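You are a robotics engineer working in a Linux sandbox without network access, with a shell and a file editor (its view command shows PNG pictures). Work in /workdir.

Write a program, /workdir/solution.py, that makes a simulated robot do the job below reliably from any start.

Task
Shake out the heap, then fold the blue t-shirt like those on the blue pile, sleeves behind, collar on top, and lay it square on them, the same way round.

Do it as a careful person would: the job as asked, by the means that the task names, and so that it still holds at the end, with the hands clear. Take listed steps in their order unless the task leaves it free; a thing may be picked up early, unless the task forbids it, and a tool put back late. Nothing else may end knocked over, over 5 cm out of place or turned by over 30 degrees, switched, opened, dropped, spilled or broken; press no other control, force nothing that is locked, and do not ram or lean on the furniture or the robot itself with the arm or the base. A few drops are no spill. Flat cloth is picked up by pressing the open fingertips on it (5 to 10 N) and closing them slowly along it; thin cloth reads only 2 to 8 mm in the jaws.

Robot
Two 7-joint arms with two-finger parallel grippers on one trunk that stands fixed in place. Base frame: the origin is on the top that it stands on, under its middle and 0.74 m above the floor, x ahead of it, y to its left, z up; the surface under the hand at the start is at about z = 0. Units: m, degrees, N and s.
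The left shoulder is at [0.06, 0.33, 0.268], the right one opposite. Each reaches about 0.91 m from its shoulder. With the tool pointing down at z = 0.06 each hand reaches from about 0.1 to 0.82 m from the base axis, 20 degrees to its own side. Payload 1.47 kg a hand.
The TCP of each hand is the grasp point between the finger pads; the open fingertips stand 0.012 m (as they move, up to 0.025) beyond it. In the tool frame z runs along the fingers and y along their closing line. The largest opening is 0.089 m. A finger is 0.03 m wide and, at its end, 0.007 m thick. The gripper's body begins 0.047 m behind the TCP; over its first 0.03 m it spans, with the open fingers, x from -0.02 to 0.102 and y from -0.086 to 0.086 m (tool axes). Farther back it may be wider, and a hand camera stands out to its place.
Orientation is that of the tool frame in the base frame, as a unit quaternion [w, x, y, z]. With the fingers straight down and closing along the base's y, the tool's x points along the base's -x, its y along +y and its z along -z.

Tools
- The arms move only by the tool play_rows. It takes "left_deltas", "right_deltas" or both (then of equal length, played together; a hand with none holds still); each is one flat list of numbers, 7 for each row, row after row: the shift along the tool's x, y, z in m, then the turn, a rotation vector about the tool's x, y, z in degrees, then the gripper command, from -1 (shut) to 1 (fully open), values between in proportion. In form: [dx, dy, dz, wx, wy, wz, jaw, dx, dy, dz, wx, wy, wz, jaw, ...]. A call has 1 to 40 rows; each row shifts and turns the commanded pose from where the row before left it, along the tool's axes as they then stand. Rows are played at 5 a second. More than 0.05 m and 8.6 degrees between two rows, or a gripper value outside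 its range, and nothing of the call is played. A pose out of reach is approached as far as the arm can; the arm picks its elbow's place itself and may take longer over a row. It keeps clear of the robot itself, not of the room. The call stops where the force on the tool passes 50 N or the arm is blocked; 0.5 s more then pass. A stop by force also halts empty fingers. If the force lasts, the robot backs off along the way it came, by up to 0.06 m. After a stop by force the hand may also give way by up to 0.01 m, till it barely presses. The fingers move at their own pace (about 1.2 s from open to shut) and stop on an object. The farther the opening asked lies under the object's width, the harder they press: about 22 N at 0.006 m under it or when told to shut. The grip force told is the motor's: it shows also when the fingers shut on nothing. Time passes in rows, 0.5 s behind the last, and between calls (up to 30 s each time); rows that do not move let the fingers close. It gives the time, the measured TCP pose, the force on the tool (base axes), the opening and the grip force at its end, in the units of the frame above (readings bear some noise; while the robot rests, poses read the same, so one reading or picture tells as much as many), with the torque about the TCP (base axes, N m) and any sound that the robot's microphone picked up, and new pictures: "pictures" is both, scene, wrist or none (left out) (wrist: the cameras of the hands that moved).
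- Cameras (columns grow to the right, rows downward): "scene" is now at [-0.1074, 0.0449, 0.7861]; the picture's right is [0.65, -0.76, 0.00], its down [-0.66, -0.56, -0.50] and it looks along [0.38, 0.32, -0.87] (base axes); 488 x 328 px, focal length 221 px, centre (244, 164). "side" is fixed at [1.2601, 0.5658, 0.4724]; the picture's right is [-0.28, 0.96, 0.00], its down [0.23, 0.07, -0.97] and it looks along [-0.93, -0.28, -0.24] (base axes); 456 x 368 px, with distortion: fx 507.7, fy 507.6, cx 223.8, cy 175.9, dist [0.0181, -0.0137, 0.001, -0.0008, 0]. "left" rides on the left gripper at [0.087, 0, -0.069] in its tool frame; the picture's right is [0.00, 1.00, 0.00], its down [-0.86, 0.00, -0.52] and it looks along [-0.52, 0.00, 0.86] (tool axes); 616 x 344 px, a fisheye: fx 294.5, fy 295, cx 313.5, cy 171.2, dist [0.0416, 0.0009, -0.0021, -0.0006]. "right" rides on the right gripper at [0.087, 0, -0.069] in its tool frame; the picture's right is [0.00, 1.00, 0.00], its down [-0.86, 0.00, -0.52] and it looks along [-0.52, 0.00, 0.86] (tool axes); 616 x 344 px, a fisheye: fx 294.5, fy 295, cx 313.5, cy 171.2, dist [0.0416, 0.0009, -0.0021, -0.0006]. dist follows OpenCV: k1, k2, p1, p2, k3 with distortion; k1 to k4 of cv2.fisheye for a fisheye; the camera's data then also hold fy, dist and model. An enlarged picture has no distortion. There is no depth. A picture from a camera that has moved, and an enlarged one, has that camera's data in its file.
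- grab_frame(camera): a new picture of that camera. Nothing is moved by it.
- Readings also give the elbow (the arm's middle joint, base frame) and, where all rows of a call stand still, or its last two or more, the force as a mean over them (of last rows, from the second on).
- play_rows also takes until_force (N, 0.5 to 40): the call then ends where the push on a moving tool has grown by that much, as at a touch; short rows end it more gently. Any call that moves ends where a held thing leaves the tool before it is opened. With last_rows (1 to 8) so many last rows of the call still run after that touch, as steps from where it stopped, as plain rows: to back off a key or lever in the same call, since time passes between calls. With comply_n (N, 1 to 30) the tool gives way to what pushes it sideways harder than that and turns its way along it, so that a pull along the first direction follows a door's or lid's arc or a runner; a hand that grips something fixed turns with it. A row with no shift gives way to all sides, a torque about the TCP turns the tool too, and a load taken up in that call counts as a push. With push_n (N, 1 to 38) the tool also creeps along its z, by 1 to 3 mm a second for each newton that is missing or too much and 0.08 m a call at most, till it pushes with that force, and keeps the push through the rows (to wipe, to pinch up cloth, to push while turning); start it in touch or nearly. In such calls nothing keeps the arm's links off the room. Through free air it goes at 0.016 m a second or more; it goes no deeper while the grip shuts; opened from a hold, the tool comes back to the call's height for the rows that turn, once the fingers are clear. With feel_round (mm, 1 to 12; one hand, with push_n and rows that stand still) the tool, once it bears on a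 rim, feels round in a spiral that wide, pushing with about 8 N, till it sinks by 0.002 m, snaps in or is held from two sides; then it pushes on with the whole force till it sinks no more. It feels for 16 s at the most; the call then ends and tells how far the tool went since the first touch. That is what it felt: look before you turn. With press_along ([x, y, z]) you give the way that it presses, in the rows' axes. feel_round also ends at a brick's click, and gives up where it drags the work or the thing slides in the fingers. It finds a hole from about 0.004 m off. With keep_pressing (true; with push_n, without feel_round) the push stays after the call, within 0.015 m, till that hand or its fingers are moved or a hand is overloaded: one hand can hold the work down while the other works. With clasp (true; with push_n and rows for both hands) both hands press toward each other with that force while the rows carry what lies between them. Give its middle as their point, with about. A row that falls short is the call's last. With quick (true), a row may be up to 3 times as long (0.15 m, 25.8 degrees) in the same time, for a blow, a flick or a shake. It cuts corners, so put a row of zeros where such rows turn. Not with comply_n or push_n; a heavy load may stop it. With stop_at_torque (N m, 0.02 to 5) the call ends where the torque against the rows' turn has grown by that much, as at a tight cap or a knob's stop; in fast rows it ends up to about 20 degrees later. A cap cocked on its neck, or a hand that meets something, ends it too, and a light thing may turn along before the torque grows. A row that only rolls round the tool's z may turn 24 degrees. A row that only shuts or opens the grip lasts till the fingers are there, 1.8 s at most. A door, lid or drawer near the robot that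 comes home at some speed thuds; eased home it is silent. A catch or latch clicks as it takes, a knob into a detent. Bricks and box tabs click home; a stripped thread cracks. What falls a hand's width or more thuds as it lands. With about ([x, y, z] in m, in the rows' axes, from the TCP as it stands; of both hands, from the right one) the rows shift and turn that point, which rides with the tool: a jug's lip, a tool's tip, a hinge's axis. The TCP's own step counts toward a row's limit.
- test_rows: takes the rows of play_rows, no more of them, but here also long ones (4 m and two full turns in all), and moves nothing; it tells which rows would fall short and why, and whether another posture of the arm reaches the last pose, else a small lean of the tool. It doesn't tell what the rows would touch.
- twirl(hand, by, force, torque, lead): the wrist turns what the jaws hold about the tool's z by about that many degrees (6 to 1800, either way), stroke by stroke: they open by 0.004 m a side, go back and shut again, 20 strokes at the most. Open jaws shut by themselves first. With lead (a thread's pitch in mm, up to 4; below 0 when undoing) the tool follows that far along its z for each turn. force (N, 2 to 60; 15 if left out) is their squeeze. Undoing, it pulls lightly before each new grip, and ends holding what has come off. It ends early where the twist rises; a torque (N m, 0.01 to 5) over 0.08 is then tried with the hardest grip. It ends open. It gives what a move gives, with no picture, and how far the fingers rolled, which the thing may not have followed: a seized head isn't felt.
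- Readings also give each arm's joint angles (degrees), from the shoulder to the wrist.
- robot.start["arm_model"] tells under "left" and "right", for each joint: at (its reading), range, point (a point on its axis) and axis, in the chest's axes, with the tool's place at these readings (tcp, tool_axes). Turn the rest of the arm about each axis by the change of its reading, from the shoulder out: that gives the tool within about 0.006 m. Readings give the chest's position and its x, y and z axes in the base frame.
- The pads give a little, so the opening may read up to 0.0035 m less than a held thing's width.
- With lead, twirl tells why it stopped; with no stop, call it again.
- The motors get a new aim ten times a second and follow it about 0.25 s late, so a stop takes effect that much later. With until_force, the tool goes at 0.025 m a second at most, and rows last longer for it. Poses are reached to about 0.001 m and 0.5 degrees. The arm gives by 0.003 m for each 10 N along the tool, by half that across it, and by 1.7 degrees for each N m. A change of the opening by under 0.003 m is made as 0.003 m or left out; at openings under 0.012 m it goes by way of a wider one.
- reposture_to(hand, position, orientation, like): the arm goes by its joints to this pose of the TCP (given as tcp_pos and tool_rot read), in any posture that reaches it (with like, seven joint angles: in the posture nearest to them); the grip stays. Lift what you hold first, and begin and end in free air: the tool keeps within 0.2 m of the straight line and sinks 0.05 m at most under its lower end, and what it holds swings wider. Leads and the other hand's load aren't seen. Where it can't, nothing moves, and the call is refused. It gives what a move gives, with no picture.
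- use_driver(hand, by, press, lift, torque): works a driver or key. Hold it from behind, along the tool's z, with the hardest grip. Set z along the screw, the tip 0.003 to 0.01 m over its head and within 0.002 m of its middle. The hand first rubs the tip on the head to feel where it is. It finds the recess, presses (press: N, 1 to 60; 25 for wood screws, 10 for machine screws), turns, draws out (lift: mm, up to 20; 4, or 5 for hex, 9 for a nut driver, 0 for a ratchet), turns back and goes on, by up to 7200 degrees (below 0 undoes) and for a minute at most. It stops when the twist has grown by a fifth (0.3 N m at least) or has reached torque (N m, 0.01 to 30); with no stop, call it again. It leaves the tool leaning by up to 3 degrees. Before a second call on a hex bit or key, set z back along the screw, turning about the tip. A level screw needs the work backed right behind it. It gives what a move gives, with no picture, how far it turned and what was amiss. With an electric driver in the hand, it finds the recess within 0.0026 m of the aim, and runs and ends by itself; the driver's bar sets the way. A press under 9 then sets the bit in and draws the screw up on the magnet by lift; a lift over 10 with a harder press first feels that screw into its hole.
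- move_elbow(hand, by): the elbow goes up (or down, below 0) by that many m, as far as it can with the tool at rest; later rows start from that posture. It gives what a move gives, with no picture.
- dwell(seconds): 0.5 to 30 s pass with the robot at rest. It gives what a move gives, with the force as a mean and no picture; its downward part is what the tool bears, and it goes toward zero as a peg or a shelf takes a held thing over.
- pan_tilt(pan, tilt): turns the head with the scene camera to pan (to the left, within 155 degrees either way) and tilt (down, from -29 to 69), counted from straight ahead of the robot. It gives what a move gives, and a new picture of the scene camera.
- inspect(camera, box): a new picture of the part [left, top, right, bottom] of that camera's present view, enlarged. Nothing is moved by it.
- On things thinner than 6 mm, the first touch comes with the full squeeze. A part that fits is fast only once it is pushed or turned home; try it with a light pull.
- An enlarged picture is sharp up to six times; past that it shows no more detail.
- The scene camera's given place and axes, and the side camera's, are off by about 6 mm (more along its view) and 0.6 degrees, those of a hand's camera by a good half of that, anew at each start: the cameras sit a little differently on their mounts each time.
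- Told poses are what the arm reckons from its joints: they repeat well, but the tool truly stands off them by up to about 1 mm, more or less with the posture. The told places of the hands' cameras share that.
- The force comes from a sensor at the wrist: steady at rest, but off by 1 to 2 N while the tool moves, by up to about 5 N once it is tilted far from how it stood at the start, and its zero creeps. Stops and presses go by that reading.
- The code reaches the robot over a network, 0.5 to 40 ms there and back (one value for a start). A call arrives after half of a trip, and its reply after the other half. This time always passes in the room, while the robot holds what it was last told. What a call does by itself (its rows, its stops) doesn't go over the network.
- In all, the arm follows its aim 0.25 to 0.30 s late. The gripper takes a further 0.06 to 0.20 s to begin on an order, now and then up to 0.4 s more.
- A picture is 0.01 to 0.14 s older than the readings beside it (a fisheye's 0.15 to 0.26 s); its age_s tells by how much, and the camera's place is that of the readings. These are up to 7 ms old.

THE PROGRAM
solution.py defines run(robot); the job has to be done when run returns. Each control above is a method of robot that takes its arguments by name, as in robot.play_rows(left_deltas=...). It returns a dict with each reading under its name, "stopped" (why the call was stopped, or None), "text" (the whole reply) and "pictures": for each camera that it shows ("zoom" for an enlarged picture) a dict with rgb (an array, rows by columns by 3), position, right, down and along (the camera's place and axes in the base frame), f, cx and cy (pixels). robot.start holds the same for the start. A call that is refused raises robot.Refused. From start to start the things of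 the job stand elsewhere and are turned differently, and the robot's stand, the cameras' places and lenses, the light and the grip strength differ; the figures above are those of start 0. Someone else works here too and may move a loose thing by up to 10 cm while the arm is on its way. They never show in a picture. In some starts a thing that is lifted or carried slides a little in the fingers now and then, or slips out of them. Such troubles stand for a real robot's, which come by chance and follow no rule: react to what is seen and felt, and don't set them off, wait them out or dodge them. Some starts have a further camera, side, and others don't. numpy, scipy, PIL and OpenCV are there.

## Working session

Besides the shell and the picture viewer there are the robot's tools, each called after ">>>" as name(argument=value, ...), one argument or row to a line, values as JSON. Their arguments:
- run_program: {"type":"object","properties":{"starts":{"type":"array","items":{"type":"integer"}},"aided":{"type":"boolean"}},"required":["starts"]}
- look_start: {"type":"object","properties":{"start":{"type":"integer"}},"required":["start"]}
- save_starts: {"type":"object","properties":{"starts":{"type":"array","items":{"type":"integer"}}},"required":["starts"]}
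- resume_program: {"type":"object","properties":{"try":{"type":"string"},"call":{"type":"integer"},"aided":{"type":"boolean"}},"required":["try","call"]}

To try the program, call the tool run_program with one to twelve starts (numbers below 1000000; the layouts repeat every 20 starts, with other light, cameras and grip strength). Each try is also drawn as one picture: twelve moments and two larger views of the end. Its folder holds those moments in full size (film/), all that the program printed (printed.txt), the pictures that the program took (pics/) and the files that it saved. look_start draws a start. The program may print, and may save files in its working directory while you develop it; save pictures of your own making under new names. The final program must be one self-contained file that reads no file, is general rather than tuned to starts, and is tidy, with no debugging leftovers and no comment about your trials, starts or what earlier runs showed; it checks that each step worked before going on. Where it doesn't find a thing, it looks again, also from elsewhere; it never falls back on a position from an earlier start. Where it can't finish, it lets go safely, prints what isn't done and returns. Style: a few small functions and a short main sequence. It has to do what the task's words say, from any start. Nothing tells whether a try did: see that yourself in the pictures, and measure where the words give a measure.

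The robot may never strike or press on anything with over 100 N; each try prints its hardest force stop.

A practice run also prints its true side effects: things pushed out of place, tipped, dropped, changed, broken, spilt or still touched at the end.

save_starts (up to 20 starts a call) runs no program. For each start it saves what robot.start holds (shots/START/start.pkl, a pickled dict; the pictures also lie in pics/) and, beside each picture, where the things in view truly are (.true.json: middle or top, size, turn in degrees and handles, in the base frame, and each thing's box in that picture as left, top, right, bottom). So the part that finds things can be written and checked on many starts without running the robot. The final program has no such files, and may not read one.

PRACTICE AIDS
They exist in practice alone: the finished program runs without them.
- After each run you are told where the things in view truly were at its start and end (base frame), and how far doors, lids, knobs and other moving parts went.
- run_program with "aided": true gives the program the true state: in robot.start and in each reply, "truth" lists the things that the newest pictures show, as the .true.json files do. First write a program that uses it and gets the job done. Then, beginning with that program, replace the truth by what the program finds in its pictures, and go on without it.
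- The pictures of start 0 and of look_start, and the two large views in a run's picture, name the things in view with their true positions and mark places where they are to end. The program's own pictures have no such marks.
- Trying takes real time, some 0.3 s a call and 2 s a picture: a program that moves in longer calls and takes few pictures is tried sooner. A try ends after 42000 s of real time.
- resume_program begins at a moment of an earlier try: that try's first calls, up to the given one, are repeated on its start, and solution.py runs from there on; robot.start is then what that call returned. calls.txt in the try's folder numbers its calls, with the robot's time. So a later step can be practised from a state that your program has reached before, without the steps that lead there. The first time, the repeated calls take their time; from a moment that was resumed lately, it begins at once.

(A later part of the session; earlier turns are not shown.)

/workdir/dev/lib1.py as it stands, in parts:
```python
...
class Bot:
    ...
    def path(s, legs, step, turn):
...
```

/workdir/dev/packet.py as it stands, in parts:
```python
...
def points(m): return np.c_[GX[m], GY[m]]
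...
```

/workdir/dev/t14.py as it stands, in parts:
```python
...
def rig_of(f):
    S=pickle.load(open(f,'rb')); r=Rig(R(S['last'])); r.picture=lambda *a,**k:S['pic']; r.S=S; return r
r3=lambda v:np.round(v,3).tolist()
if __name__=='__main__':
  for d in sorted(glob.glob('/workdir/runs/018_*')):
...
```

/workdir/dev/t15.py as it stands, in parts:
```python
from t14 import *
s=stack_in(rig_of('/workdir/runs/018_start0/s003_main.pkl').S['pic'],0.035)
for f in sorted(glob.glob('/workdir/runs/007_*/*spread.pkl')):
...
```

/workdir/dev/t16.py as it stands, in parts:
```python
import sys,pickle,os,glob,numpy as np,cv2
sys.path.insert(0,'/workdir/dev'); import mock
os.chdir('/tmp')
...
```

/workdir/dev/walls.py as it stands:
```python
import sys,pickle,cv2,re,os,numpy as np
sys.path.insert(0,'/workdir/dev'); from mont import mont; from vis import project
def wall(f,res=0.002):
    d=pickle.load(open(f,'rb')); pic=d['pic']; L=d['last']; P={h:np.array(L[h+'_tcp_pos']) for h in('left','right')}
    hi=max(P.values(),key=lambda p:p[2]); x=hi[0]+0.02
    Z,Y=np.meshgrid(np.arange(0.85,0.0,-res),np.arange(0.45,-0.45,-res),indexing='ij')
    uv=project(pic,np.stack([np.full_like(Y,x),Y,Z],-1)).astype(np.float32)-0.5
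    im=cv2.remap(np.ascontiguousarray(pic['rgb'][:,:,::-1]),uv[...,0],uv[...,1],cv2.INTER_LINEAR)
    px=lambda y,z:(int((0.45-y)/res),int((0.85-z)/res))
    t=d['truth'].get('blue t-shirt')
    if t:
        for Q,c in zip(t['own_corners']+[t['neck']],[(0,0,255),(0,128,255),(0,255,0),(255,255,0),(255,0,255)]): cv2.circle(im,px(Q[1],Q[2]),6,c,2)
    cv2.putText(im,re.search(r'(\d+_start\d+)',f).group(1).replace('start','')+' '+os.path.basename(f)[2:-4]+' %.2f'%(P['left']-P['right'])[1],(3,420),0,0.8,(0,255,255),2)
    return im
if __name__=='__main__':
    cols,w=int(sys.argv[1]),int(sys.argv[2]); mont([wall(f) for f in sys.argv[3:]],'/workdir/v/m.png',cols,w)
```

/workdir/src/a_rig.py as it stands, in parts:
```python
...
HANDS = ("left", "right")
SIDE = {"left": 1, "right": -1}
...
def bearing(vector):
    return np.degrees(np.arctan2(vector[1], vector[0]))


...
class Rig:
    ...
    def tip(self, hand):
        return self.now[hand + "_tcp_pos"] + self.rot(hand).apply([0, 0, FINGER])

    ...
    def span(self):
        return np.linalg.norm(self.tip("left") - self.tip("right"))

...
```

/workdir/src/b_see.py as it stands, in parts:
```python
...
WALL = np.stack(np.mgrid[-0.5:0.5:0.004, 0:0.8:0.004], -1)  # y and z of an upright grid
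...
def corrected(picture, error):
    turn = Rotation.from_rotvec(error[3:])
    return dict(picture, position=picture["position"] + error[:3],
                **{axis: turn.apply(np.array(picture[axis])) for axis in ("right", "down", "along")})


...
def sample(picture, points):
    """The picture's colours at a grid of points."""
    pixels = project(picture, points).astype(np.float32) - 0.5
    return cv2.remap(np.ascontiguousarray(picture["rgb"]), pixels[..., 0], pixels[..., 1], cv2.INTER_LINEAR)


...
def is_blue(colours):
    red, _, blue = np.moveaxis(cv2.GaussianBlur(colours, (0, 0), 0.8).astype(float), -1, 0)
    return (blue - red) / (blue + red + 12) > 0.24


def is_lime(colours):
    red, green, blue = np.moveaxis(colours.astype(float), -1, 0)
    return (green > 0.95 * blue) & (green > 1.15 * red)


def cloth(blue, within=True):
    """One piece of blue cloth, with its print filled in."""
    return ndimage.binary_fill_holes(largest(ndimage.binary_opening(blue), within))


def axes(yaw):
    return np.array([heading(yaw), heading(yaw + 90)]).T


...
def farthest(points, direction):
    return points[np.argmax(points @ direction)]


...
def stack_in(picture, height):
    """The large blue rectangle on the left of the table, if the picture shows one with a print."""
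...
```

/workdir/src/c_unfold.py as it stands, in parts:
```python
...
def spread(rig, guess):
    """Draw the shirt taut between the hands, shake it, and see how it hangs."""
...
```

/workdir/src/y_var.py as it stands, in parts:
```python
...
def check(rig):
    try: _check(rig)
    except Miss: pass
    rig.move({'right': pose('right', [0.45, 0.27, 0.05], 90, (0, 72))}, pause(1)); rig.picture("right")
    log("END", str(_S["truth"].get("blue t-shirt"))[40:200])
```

```bash
cd /workdir; cat > dev/t17.py <<'E'
import sys,glob,re
sys.path.insert(0,'/workdir/dev'); from t14 import *
pile=stack_in(rig_of('/workdir/runs/018_start0/s003_main.pkl').S['pic'],0.035)
def sil(r):
    picture, grip = r.picture(), np.mean([r.tip(h) for h in HANDS], axis=0)
    wall = np.insert(WALL, 0, grip[0], axis=-1); rays = wall - picture["position"]
    behind = wall - rays * (wall[..., 2:] - 0.03) / np.minimum(rays[..., 2:], -1e-6)
    on_pile = (behind[..., :2] > pile.points.min(0) - 0.03).all(-1) & (behind[..., 0] < 0.6)
    colours = sample(picture, wall); blue=is_blue(colours)
    shirt = cloth(blue & ~on_pile, np.linalg.norm(WALL - grip[1:] + [0, 0.2], axis=-1) < 0.15)
    return colours,blue,shirt,grip
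def role(r):
    t=r.S['truth']['blue t-shirt']; P=np.array(t['own_corners']+[t['neck']]); o=[]
    for h in HANDS:
        d=np.linalg.norm(P-r.tip(h),axis=1); k=np.argmin(d[:4]); o.append(['H0','H1','T2','T3'][k]+'%02d'%(d[k]*100))
    return ' '.join(o)
if __name__=='__main__':
  for f in sorted(glob.glob('/workdir/runs/0[01][79]_*/*spread.pkl')+glob.glob('/workdir/runs/01[012]_*/*hemhold.pkl')):
    r=rig_of(f); colours,blue,shirt,grip=sil(r); P=WALL[shirt]-grip[1:]
    low=farthest(P,[0,-1]); c={h:farthest(P,[0.6*SIDE[h],-1]) for h in HANDS}; hem=c['left']-c['right']; w=np.linalg.norm(hem)
    uv=(P-c['right'])@axes(bearing(hem)); band=(uv[:,1]>0)&(uv[:,1]<0.2); ins=band&(uv[:,0]>0)&(uv[:,0]<w)
    fill=ins.sum()*16e-6/(w*0.2+1e-9); out=(band&~ins).sum()*16e-6/(w*0.2+1e-9); below=(uv[:,1]<0).sum()*16e-6/(w+1e-9)
    row=P[abs(P[:,1]+0.2)<0.04,0]
    inner=ndimage.binary_erosion(shirt,iterations=3); red=colours[...,1].astype(float); base=np.median(red[shirt])
    holes=inner&~blue; lab,n=ndimage.label(holes)
    print(f[14:-4].replace('_start','_').replace('/s','/')[:11].ljust(11),role(r),'sp%.2f d%.2f ly%5.2f|w%.2f t%4.0f f%.2f o%.2f b%.3f|cy%6.3f r%6.3f|h%3d n%d l%3d'%(r.span(),-low[1],low[0],w,bearing(hem),fill,out,below,P[:,0].mean(),row.mean(),holes.sum(),n,(inner&is_lime(colours)).sum()))
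E
python dev/t17.py
```

```text
007_0/004_s H004 T200 sp0.69 d0.38 ly 0.14|w0.32 t -16 f0.98 o0.42 b0.009|cy-0.024 r-0.044|h  0 n0 l  0
007_0/007_s T302 T200 sp0.57 d0.43 ly-0.16|w0.42 t   2 f0.99 o0.05 b0.001|cy 0.030 r 0.031|h  0 n0 l  0
007_1/004_s H002 T202 sp0.66 d0.40 ly 0.09|w0.31 t -18 f0.95 o0.37 b0.014|cy-0.034 r-0.073|h  0 n0 l  0
007_1/007_s T303 T202 sp0.56 d0.41 ly-0.05|w0.43 t   0 f0.99 o0.05 b0.002|cy-0.006 r-0.006|h  0 n0 l  0
007_10/004_ H001 T201 sp0.66 d0.37 ly 0.09|w0.31 t -14 f0.98 o0.40 b0.010|cy-0.022 r-0.052|h 24 n6 l  0
007_10/007_ T303 T201 sp0.57 d0.42 ly-0.15|w0.41 t   1 f0.98 o0.07 b0.000|cy 0.034 r 0.036|h  3 n3 l  0
007_12/004_ H001 T202 sp0.69 d0.43 ly 0.10|w0.33 t -21 f0.95 o0.38 b0.009|cy-0.023 r-0.055|h  0 n0 l  0
007_12/007_ H001 T304 sp0.42 d0.63 ly-0.10|w0.15 t -18 f0.97 o0.43 b0.003|cy-0.041 r-0.025|h 68 n3 l 64
007_2/006_s T200 T301 sp0.62 d0.42 ly 0.11|w0.40 t  -3 f0.99 o0.08 b0.000|cy-0.050 r-0.055|h  0 n0 l  0
007_2/009_s H101 T301 sp0.63 d0.42 ly 0.10|w0.30 t -13 f0.94 o0.36 b0.014|cy-0.029 r-0.057|h657 n2 l228
007_2/012_s H101 T303 sp0.69 d0.39 ly 0.10|w0.30 t -12 f0.97 o0.35 b0.007|cy-0.025 r-0.052|h350 n1 l 58
007_2/015_s T202 T303 sp0.57 d0.43 ly-0.10|w0.40 t   4 f0.99 o0.06 b0.001|cy 0.045 r 0.049|h  0 n0 l  0
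007_20/004_ H002 T202 sp0.71 d0.40 ly 0.08|w0.32 t -16 f0.98 o0.43 b0.012|cy-0.020 r-0.053|h  0 n0 l  0
007_20/007_ H002 T304 sp0.41 d0.64 ly-0.08|w0.16 t -22 f0.98 o0.42 b0.001|cy-0.046 r-0.032|h308 n2 l157
007_21/004_ H002 T202 sp0.67 d0.40 ly 0.09|w0.31 t -18 f0.95 o0.39 b0.014|cy-0.017 r-0.053|h 37 n13 l  0
007_21/007_ H002 T304 sp0.45 d0.53 ly-0.16|w0.47 t  27 f0.76 o0.06 b0.000|cy-0.047 r-0.027|h689 n4 l256
007_3/010_s T218 H000 sp0.69 d0.34 ly 0.04|w0.46 t  14 f0.92 o0.17 b0.011|cy 0.012 r 0.017|h  0 n0 l  0
007_3/013_s T301 H000 sp0.53 d0.60 ly 0.08|w0.44 t -27 f0.83 o0.21 b0.002|cy 0.013 r 0.009|h  0 n0 l  0
007_30/004_ H001 T201 sp0.70 d0.41 ly 0.10|w0.32 t -20 f0.96 o0.45 b0.011|cy-0.014 r-0.049|h  0 n0 l  0
007_30/007_ H001 T304 sp0.49 d0.54 ly-0.14|w0.02 t   9 f1.00 o10.35 b0.003|cy-0.064 r-0.042|h539 n1 l155
007_32/004_ H008 T201 sp0.68 d0.41 ly 0.01|w0.22 t -16 f1.00 o0.79 b0.014|cy-0.017 r-0.027|h  0 n0 l  0
007_32/007_ T303 T201 sp0.54 d0.33 ly 0.21|w0.08 t  -8 f1.00 o1.98 b0.007|cy 0.113 r 0.162|h  0 n0 l  0
007_5/006_s T202 H001 sp0.70 d0.39 ly-0.14|w0.30 t  13 f0.99 o0.44 b0.010|cy 0.016 r 0.040|h252 n1 l 63
007_5/009_s T307 H001 sp0.44 d0.54 ly 0.16|w0.05 t -15 f1.00 o5.22 b0.004|cy 0.070 r 0.040|h  0 n0 l  0
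007_7/004_s H002 T200 sp0.63 d0.31 ly 0.06|w0.03 t  21 f1.00 o7.57 b0.001|cy 0.053 r 0.067|h  0 n0 l  0
007_7/007_s H002 T200 sp0.70 d0.36 ly 0.13|w0.32 t  -9 f0.98 o0.34 b0.003|cy-0.015 r-0.029|h 19 n3 l  0
007_7/010_s H002 T305 sp0.40 d0.63 ly-0.01|w0.17 t -22 f0.95 o1.01 b0.003|cy-0.071 r-0.064|h710 n3 l237
010_0/004_h H014 H115 sp0.44 d0.52 ly-0.12|w0.31 t  11 f0.96 o0.47 b0.008|cy-0.028 r-0.025|h  0 n0 l  0
011_0/004_h H003 H101 sp0.42 d0.70 ly 0.11|w0.39 t -16 f0.89 o0.15 b0.000|cy 0.015 r 0.009|h  0 n0 l  0
012_1/004_h H002 H102 sp0.42 d0.68 ly 0.02|w0.48 t   0 f0.98 o0.02 b0.025|cy-0.025 r-0.020|h  0 n0 l  0
019_40/007_ H002 T202 sp0.71 d0.39 ly 0.10|w0.33 t -16 f0.97 o0.43 b0.011|cy-0.014 r-0.047|h  1 n1 l  0
019_40/009_ H002 T302 sp0.43 d0.64 ly-0.01|w0.03 t  -8 f1.00 o6.81 b0.004|cy-0.042 r-0.031|h746 n3 l264
019_40/011_ T216 T303 sp0.49 d0.63 ly 0.20|w0.38 t -15 f0.96 o0.13 b0.002|cy 0.036 r 0.052|h 13 n5 l  0
019_40/017_ T201 T303 sp0.69 d0.47 ly-0.15|w0.44 t  -1 f1.00 o0.05 b0.005|cy 0.011 r 0.007|h  0 n0 l  0
019_40/019_ H003 T303 sp0.38 d0.64 ly 0.01|w0.10 t -18 f1.00 o1.54 b0.004|cy 0.013 r 0.001|h798 n10 l224
019_40/021_ H003 T209 sp0.49 d0.42 ly-0.20|w0.31 t   4 f1.00 o0.09 b0.003|cy-0.050 r-0.063|h  2 n2 l  0
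019_41/007_ H000 T203 sp0.69 d0.41 ly 0.12|w0.33 t -17 f0.97 o0.39 b0.009|cy-0.019 r-0.054|h  0 n0 l  0
019_41/009_ H000 T302 sp0.41 d0.64 ly-0.02|w0.20 t -26 f0.95 o0.34 b0.001|cy-0.042 r-0.025|h467 n4 l206
019_41/011_ T215 T301 sp0.48 d0.64 ly 0.18|w0.40 t -17 f0.96 o0.13 b0.001|cy 0.021 r 0.039|h  0 n0 l  0
019_41/013_ H101 T302 sp0.68 d0.41 ly 0.13|w0.30 t  -6 f0.97 o0.32 b0.007|cy-0.007 r-0.033|h247 n1 l  0
019_41/017_ H102 T300 sp0.68 d0.40 ly 0.09|w0.30 t -14 f0.99 o0.37 b0.007|cy-0.028 r-0.050|h225 n1 l  0
019_41/019_ H101 T204 sp0.38 d0.62 ly-0.12|w0.13 t -16 f1.00 o0.55 b0.007|cy-0.059 r-0.043|h  0 n0 l  0
019_41/021_ T309 T205 sp0.50 d0.55 ly 0.14|w0.43 t -10 f0.99 o0.05 b0.000|cy-0.015 r-0.018|h  0 n0 l  0
019_42/009_ T200 H011 sp0.62 d0.35 ly-0.26|w0.32 t   4 f0.98 o0.40 b0.005|cy-0.041 r-0.033|h622 n1 l221
019_42/011_ T200 T301 sp0.63 d0.47 ly 0.17|w0.42 t  -4 f0.97 o0.05 b0.000|cy-0.028 r-0.032|h  0 n0 l  0
019_42/021_ T300 H101 sp0.68 d0.48 ly 0.12|w0.33 t   2 f0.98 o0.19 b0.007|cy 0.070 r 0.087|h 17 n3 l  0
019_42/023_ T300 T229 sp0.37 d0.65 ly-0.04|w0.35 t  15 f0.84 o0.12 b0.003|cy 0.016 r 0.005|h563 n2 l221
019_43/009_ H001 T201 sp0.72 d0.40 ly 0.08|w0.32 t -18 f1.00 o0.36 b0.005|cy-0.032 r-0.050|h  0 n0 l  0
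019_43/011_ H001 T303 sp0.43 d0.63 ly-0.04|w0.10 t -22 f0.99 o1.72 b0.003|cy-0.047 r-0.036|h472 n3 l219
019_43/013_ T214 T302 sp0.48 d0.63 ly 0.16|w0.42 t -18 f0.95 o0.12 b0.000|cy 0.001 r 0.018|h  0 n0 l  0
019_43/015_ H105 T302 sp0.63 d0.43 ly 0.13|w0.29 t  -2 f0.98 o0.24 b0.003|cy-0.020 r-0.035|h369 n2 l 77
019_43/019_ H100 T302 sp0.68 d0.33 ly 0.02|w0.01 t  18 f1.02 o17.72 b0.001|cy 0.017 r 0.016|h  0 n0 l  0
019_44/009_ H101 T319 sp0.65 d0.44 ly 0.10|w0.51 t -28 f0.90 o0.06 b0.001|cy-0.001 r-0.026|h  0 n0 l  0
019_44/011_ H101 H000 sp0.46 d0.71 ly-0.06|w0.34 t  21 f0.93 o0.18 b0.000|cy 0.007 r 0.002|h615 n3 l158
019_44/013_ T313 H000 sp0.50 d0.63 ly 0.27|w0.50 t -26 f0.67 o0.14 b0.002|cy 0.048 r 0.024|h  0 n0 l  0
019_44/015_ T200 H000 sp0.69 d0.47 ly-0.11|w0.18 t  10 f0.99 o0.83 b0.008|cy 0.029 r 0.033|h230 n2 l  0
019_44/019_ T201 H000 sp0.75 d0.45 ly-0.10|w0.32 t  14 f0.98 o0.32 b0.007|cy 0.045 r 0.065|h228 n3 l  9
019_44/021_ T303 H000 sp0.44 d0.64 ly 0.18|w0.50 t -24 f0.84 o0.11 b0.004|cy 0.026 r 0.012|h  0 n0 l  0
019_44/023_ T303 T211 sp0.49 d0.54 ly-0.06|w0.35 t   1 f1.00 o0.18 b0.015|cy 0.006 r-0.003|h  0 n0 l  0
019_45/009_ H001 T202 sp0.70 d0.40 ly 0.05|w0.32 t -22 f1.00 o0.39 b0.007|cy-0.038 r-0.049|h  0 n0 l  0
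019_45/012_ H001 T202 sp0.69 d0.37 ly 0.06|w0.31 t -18 f1.00 o0.42 b0.009|cy-0.028 r-0.037|h  3 n1 l  0
019_45/014_ H001 H103 sp0.35 d0.62 ly-0.22|w0.00 t   0 f0.00 o12992000.00 b0.000|cy-0.102 r-0.092|h105 n4 l 50
019_45/016_ T202 H103 sp0.53 d0.68 ly 0.09|w0.04 t  10 f1.01 o3.98 b0.004|cy 0.046 r 0.029|h766 n7 l288
019_45/019_ T202 H003 sp0.74 d0.45 ly-0.14|w0.30 t  17 f0.96 o0.41 b0.014|cy 0.002 r 0.020|h415 n1 l 91
019_45/021_ T202 T302 sp0.59 d0.47 ly 0.12|w0.43 t  -5 f0.94 o0.04 b0.000|cy-0.050 r-0.049|h  2 n2 l  0
019_46/009_ T201 H002 sp0.74 d0.44 ly-0.12|w0.31 t  17 f0.97 o0.38 b0.010|cy 0.024 r 0.045|h300 n4 l 48
019_46/011_ T201 T302 sp0.59 d0.44 ly 0.10|w0.40 t -10 f1.00 o0.09 b0.010|cy-0.051 r-0.058|h  0 n0 l  0
019_47/009_ H005 T214 sp0.60 d0.41 ly-0.02|w0.03 t  -8 f1.00 o7.22 b0.003|cy-0.035 r-0.063|h  0 n0 l  0
019_47/012_ H001 T214 sp0.69 d0.38 ly 0.03|w0.18 t -25 f1.00 o1.57 b0.001|cy-0.033 r-0.029|h  0 n0 l  0
019_47/015_ H001 T210 sp0.69 d0.38 ly-0.00|w0.27 t  -4 f0.99 o0.63 b0.025|cy-0.025 r-0.033|h  0 n0 l  0
019_47/020_ H003 T207 sp0.62 d0.32 ly 0.06|w0.37 t -14 f1.00 o0.25 b0.016|cy 0.003 r-0.009|h  0 n0 l  0
019_48/009_ H102 T315 sp0.68 d0.35 ly-0.00|w0.51 t -17 f0.95 o0.10 b0.014|cy-0.014 r-0.031|h  0 n0 l  0
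019_48/012_ H102 T315 sp0.61 d0.33 ly 0.06|w0.53 t -14 f0.93 o0.07 b0.017|cy 0.014 r 0.016|h  0 n0 l  0
019_48/019_ H102 T315 sp0.60 d0.33 ly 0.04|w0.48 t -19 f0.90 o0.08 b0.023|cy 0.014 r 0.020|h  2 n1 l  0
019_49/009_ H001 T202 sp0.66 d0.38 ly 0.04|w0.32 t -21 f0.99 o0.31 b0.009|cy-0.052 r-0.074|h  0 n0 l  0
019_49/012_ H002 T202 sp0.64 d0.35 ly 0.09|w0.31 t -16 f1.00 o0.35 b0.009|cy-0.032 r-0.049|h  0 n0 l  0
019_49/014_ H002 T303 sp0.37 d0.61 ly-0.04|w0.23 t -23 f0.97 o0.20 b0.009|cy-0.056 r-0.041|h519 n1 l210
019_49/016_ T215 T303 sp0.48 d0.63 ly 0.13|w0.37 t -17 f0.97 o0.16 b0.000|cy 0.005 r 0.017|h  0 n0 l  0
019_49/018_ H103 T302 sp0.69 d0.46 ly 0.09|w0.30 t -10 f0.99 o0.24 b0.006|cy-0.032 r-0.042|h245 n1 l  0
019_50/007_ H001 T202 sp0.71 d0.39 ly 0.11|w0.32 t -16 f0.97 o0.43 b0.011|cy-0.031 r-0.062|h  0 n0 l  0
019_50/009_ H001 T303 sp0.39 d0.63 ly-0.06|w0.04 t -18 f0.97 o5.02 b0.003|cy-0.072 r-0.049|h613 n3 l249
019_50/011_ T213 T303 sp0.48 d0.61 ly 0.14|w0.39 t -15 f0.97 o0.14 b0.000|cy-0.000 r 0.015|h 32 n2 l  0
019_50/013_ H107 T303 sp0.63 d0.43 ly-0.04|w0.25 t  -6 f0.99 o0.48 b0.008|cy-0.028 r-0.043|h238 n6 l  0
019_50/016_ H107 T309 sp0.75 d0.41 ly 0.09|w0.29 t -22 f0.96 o0.68 b0.000|cy-0.004 r 0.005|h  0 n0 l  0
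019_52/007_ H003 T202 sp0.70 d0.40 ly 0.11|w0.33 t -15 f0.97 o0.41 b0.012|cy-0.024 r-0.058|h  0 n0 l  0
019_52/009_ H003 T302 sp0.41 d0.63 ly-0.05|w0.11 t -20 f0.98 o1.32 b0.003|cy-0.047 r-0.031|h647 n1 l239
019_52/011_ T214 T302 sp0.48 d0.65 ly 0.18|w0.45 t -16 f0.94 o0.07 b0.001|cy 0.012 r 0.025|h  0 n0 l  0
019_52/013_ H110 T301 sp0.64 d0.45 ly 0.11|w0.27 t -11 f1.00 o0.43 b0.005|cy-0.015 r-0.033|h280 n1 l  0
019_52/017_ H110 T308 sp0.70 d0.42 ly 0.08|w0.12 t -17 f0.96 o1.98 b0.003|cy-0.008 r-0.005|h  0 n0 l  0
```

```bash
cd /workdir; cat > /tmp/t.py <<'E'
import sys; sys.path.insert(0,'/workdir/dev'); from t17 import *
for f in sorted(glob.glob('/workdir/runs/019_*/*spread.pkl')):
    r=rig_of(f); colours,blue,shirt,grip=sil(r); H=WALL[ndimage.binary_erosion(shirt,iterations=3)&~blue]-grip[1:]
    if len(H)<400: continue
    c=np.cov(H.T); P=WALL[shirt]-grip[1:]
    print(f[14:-4].replace('_start','_').replace('/s','/')[:11],role(r),len(H),r3(H.mean(0)),round(np.degrees(0.5*np.arctan2(2*c[0,1],c[0,0]-c[1,1]))),r3(np.ptp(P[abs(P[:,1]+0.3)<0.01,0])))
E
python /tmp/t.py; python dev/walls.py 6 320 runs/019_start44/s011*.pkl runs/019_start44/s009*.pkl runs/019_start45/s014*.pkl runs/019_start44/s021*.pkl runs/019_start44/s023*.pkl runs/019_start46/s011*.pkl; cp v/m.png v/a.png;  python dev/orth.py 4 480 runs/019_start4[0-7]/s004*.pkl
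```

```text
019_40/009_ H002 T302 746 [-0.09, -0.317] -73 0.424
019_40/019_ H003 T303 798 [-0.075, -0.353] -73 0.472
019_41/009_ H000 T302 467 [-0.103, -0.318] -77 0.396
019_42/009_ T200 H011 622 [0.016, -0.127] 31 0.356
019_42/023_ T300 T229 563 [-0.026, -0.148] -44 0.436
019_43/011_ H001 T303 472 [-0.122, -0.313] -79 0.424
019_44/011_ H101 H000 615 [-0.003, -0.496] 0 0.428
019_45/016_ T202 H103 766 [0.132, -0.321] 29 0.632
019_45/019_ T202 H003 415 [0.124, -0.212] 44 0.34
019_49/014_ H002 T303 519 [-0.102, -0.306] -78 0.372
019_50/009_ H001 T303 613 [-0.124, -0.308] -76 0.404
019_52/009_ H003 T302 647 [-0.11, -0.319] -78 0.404
```

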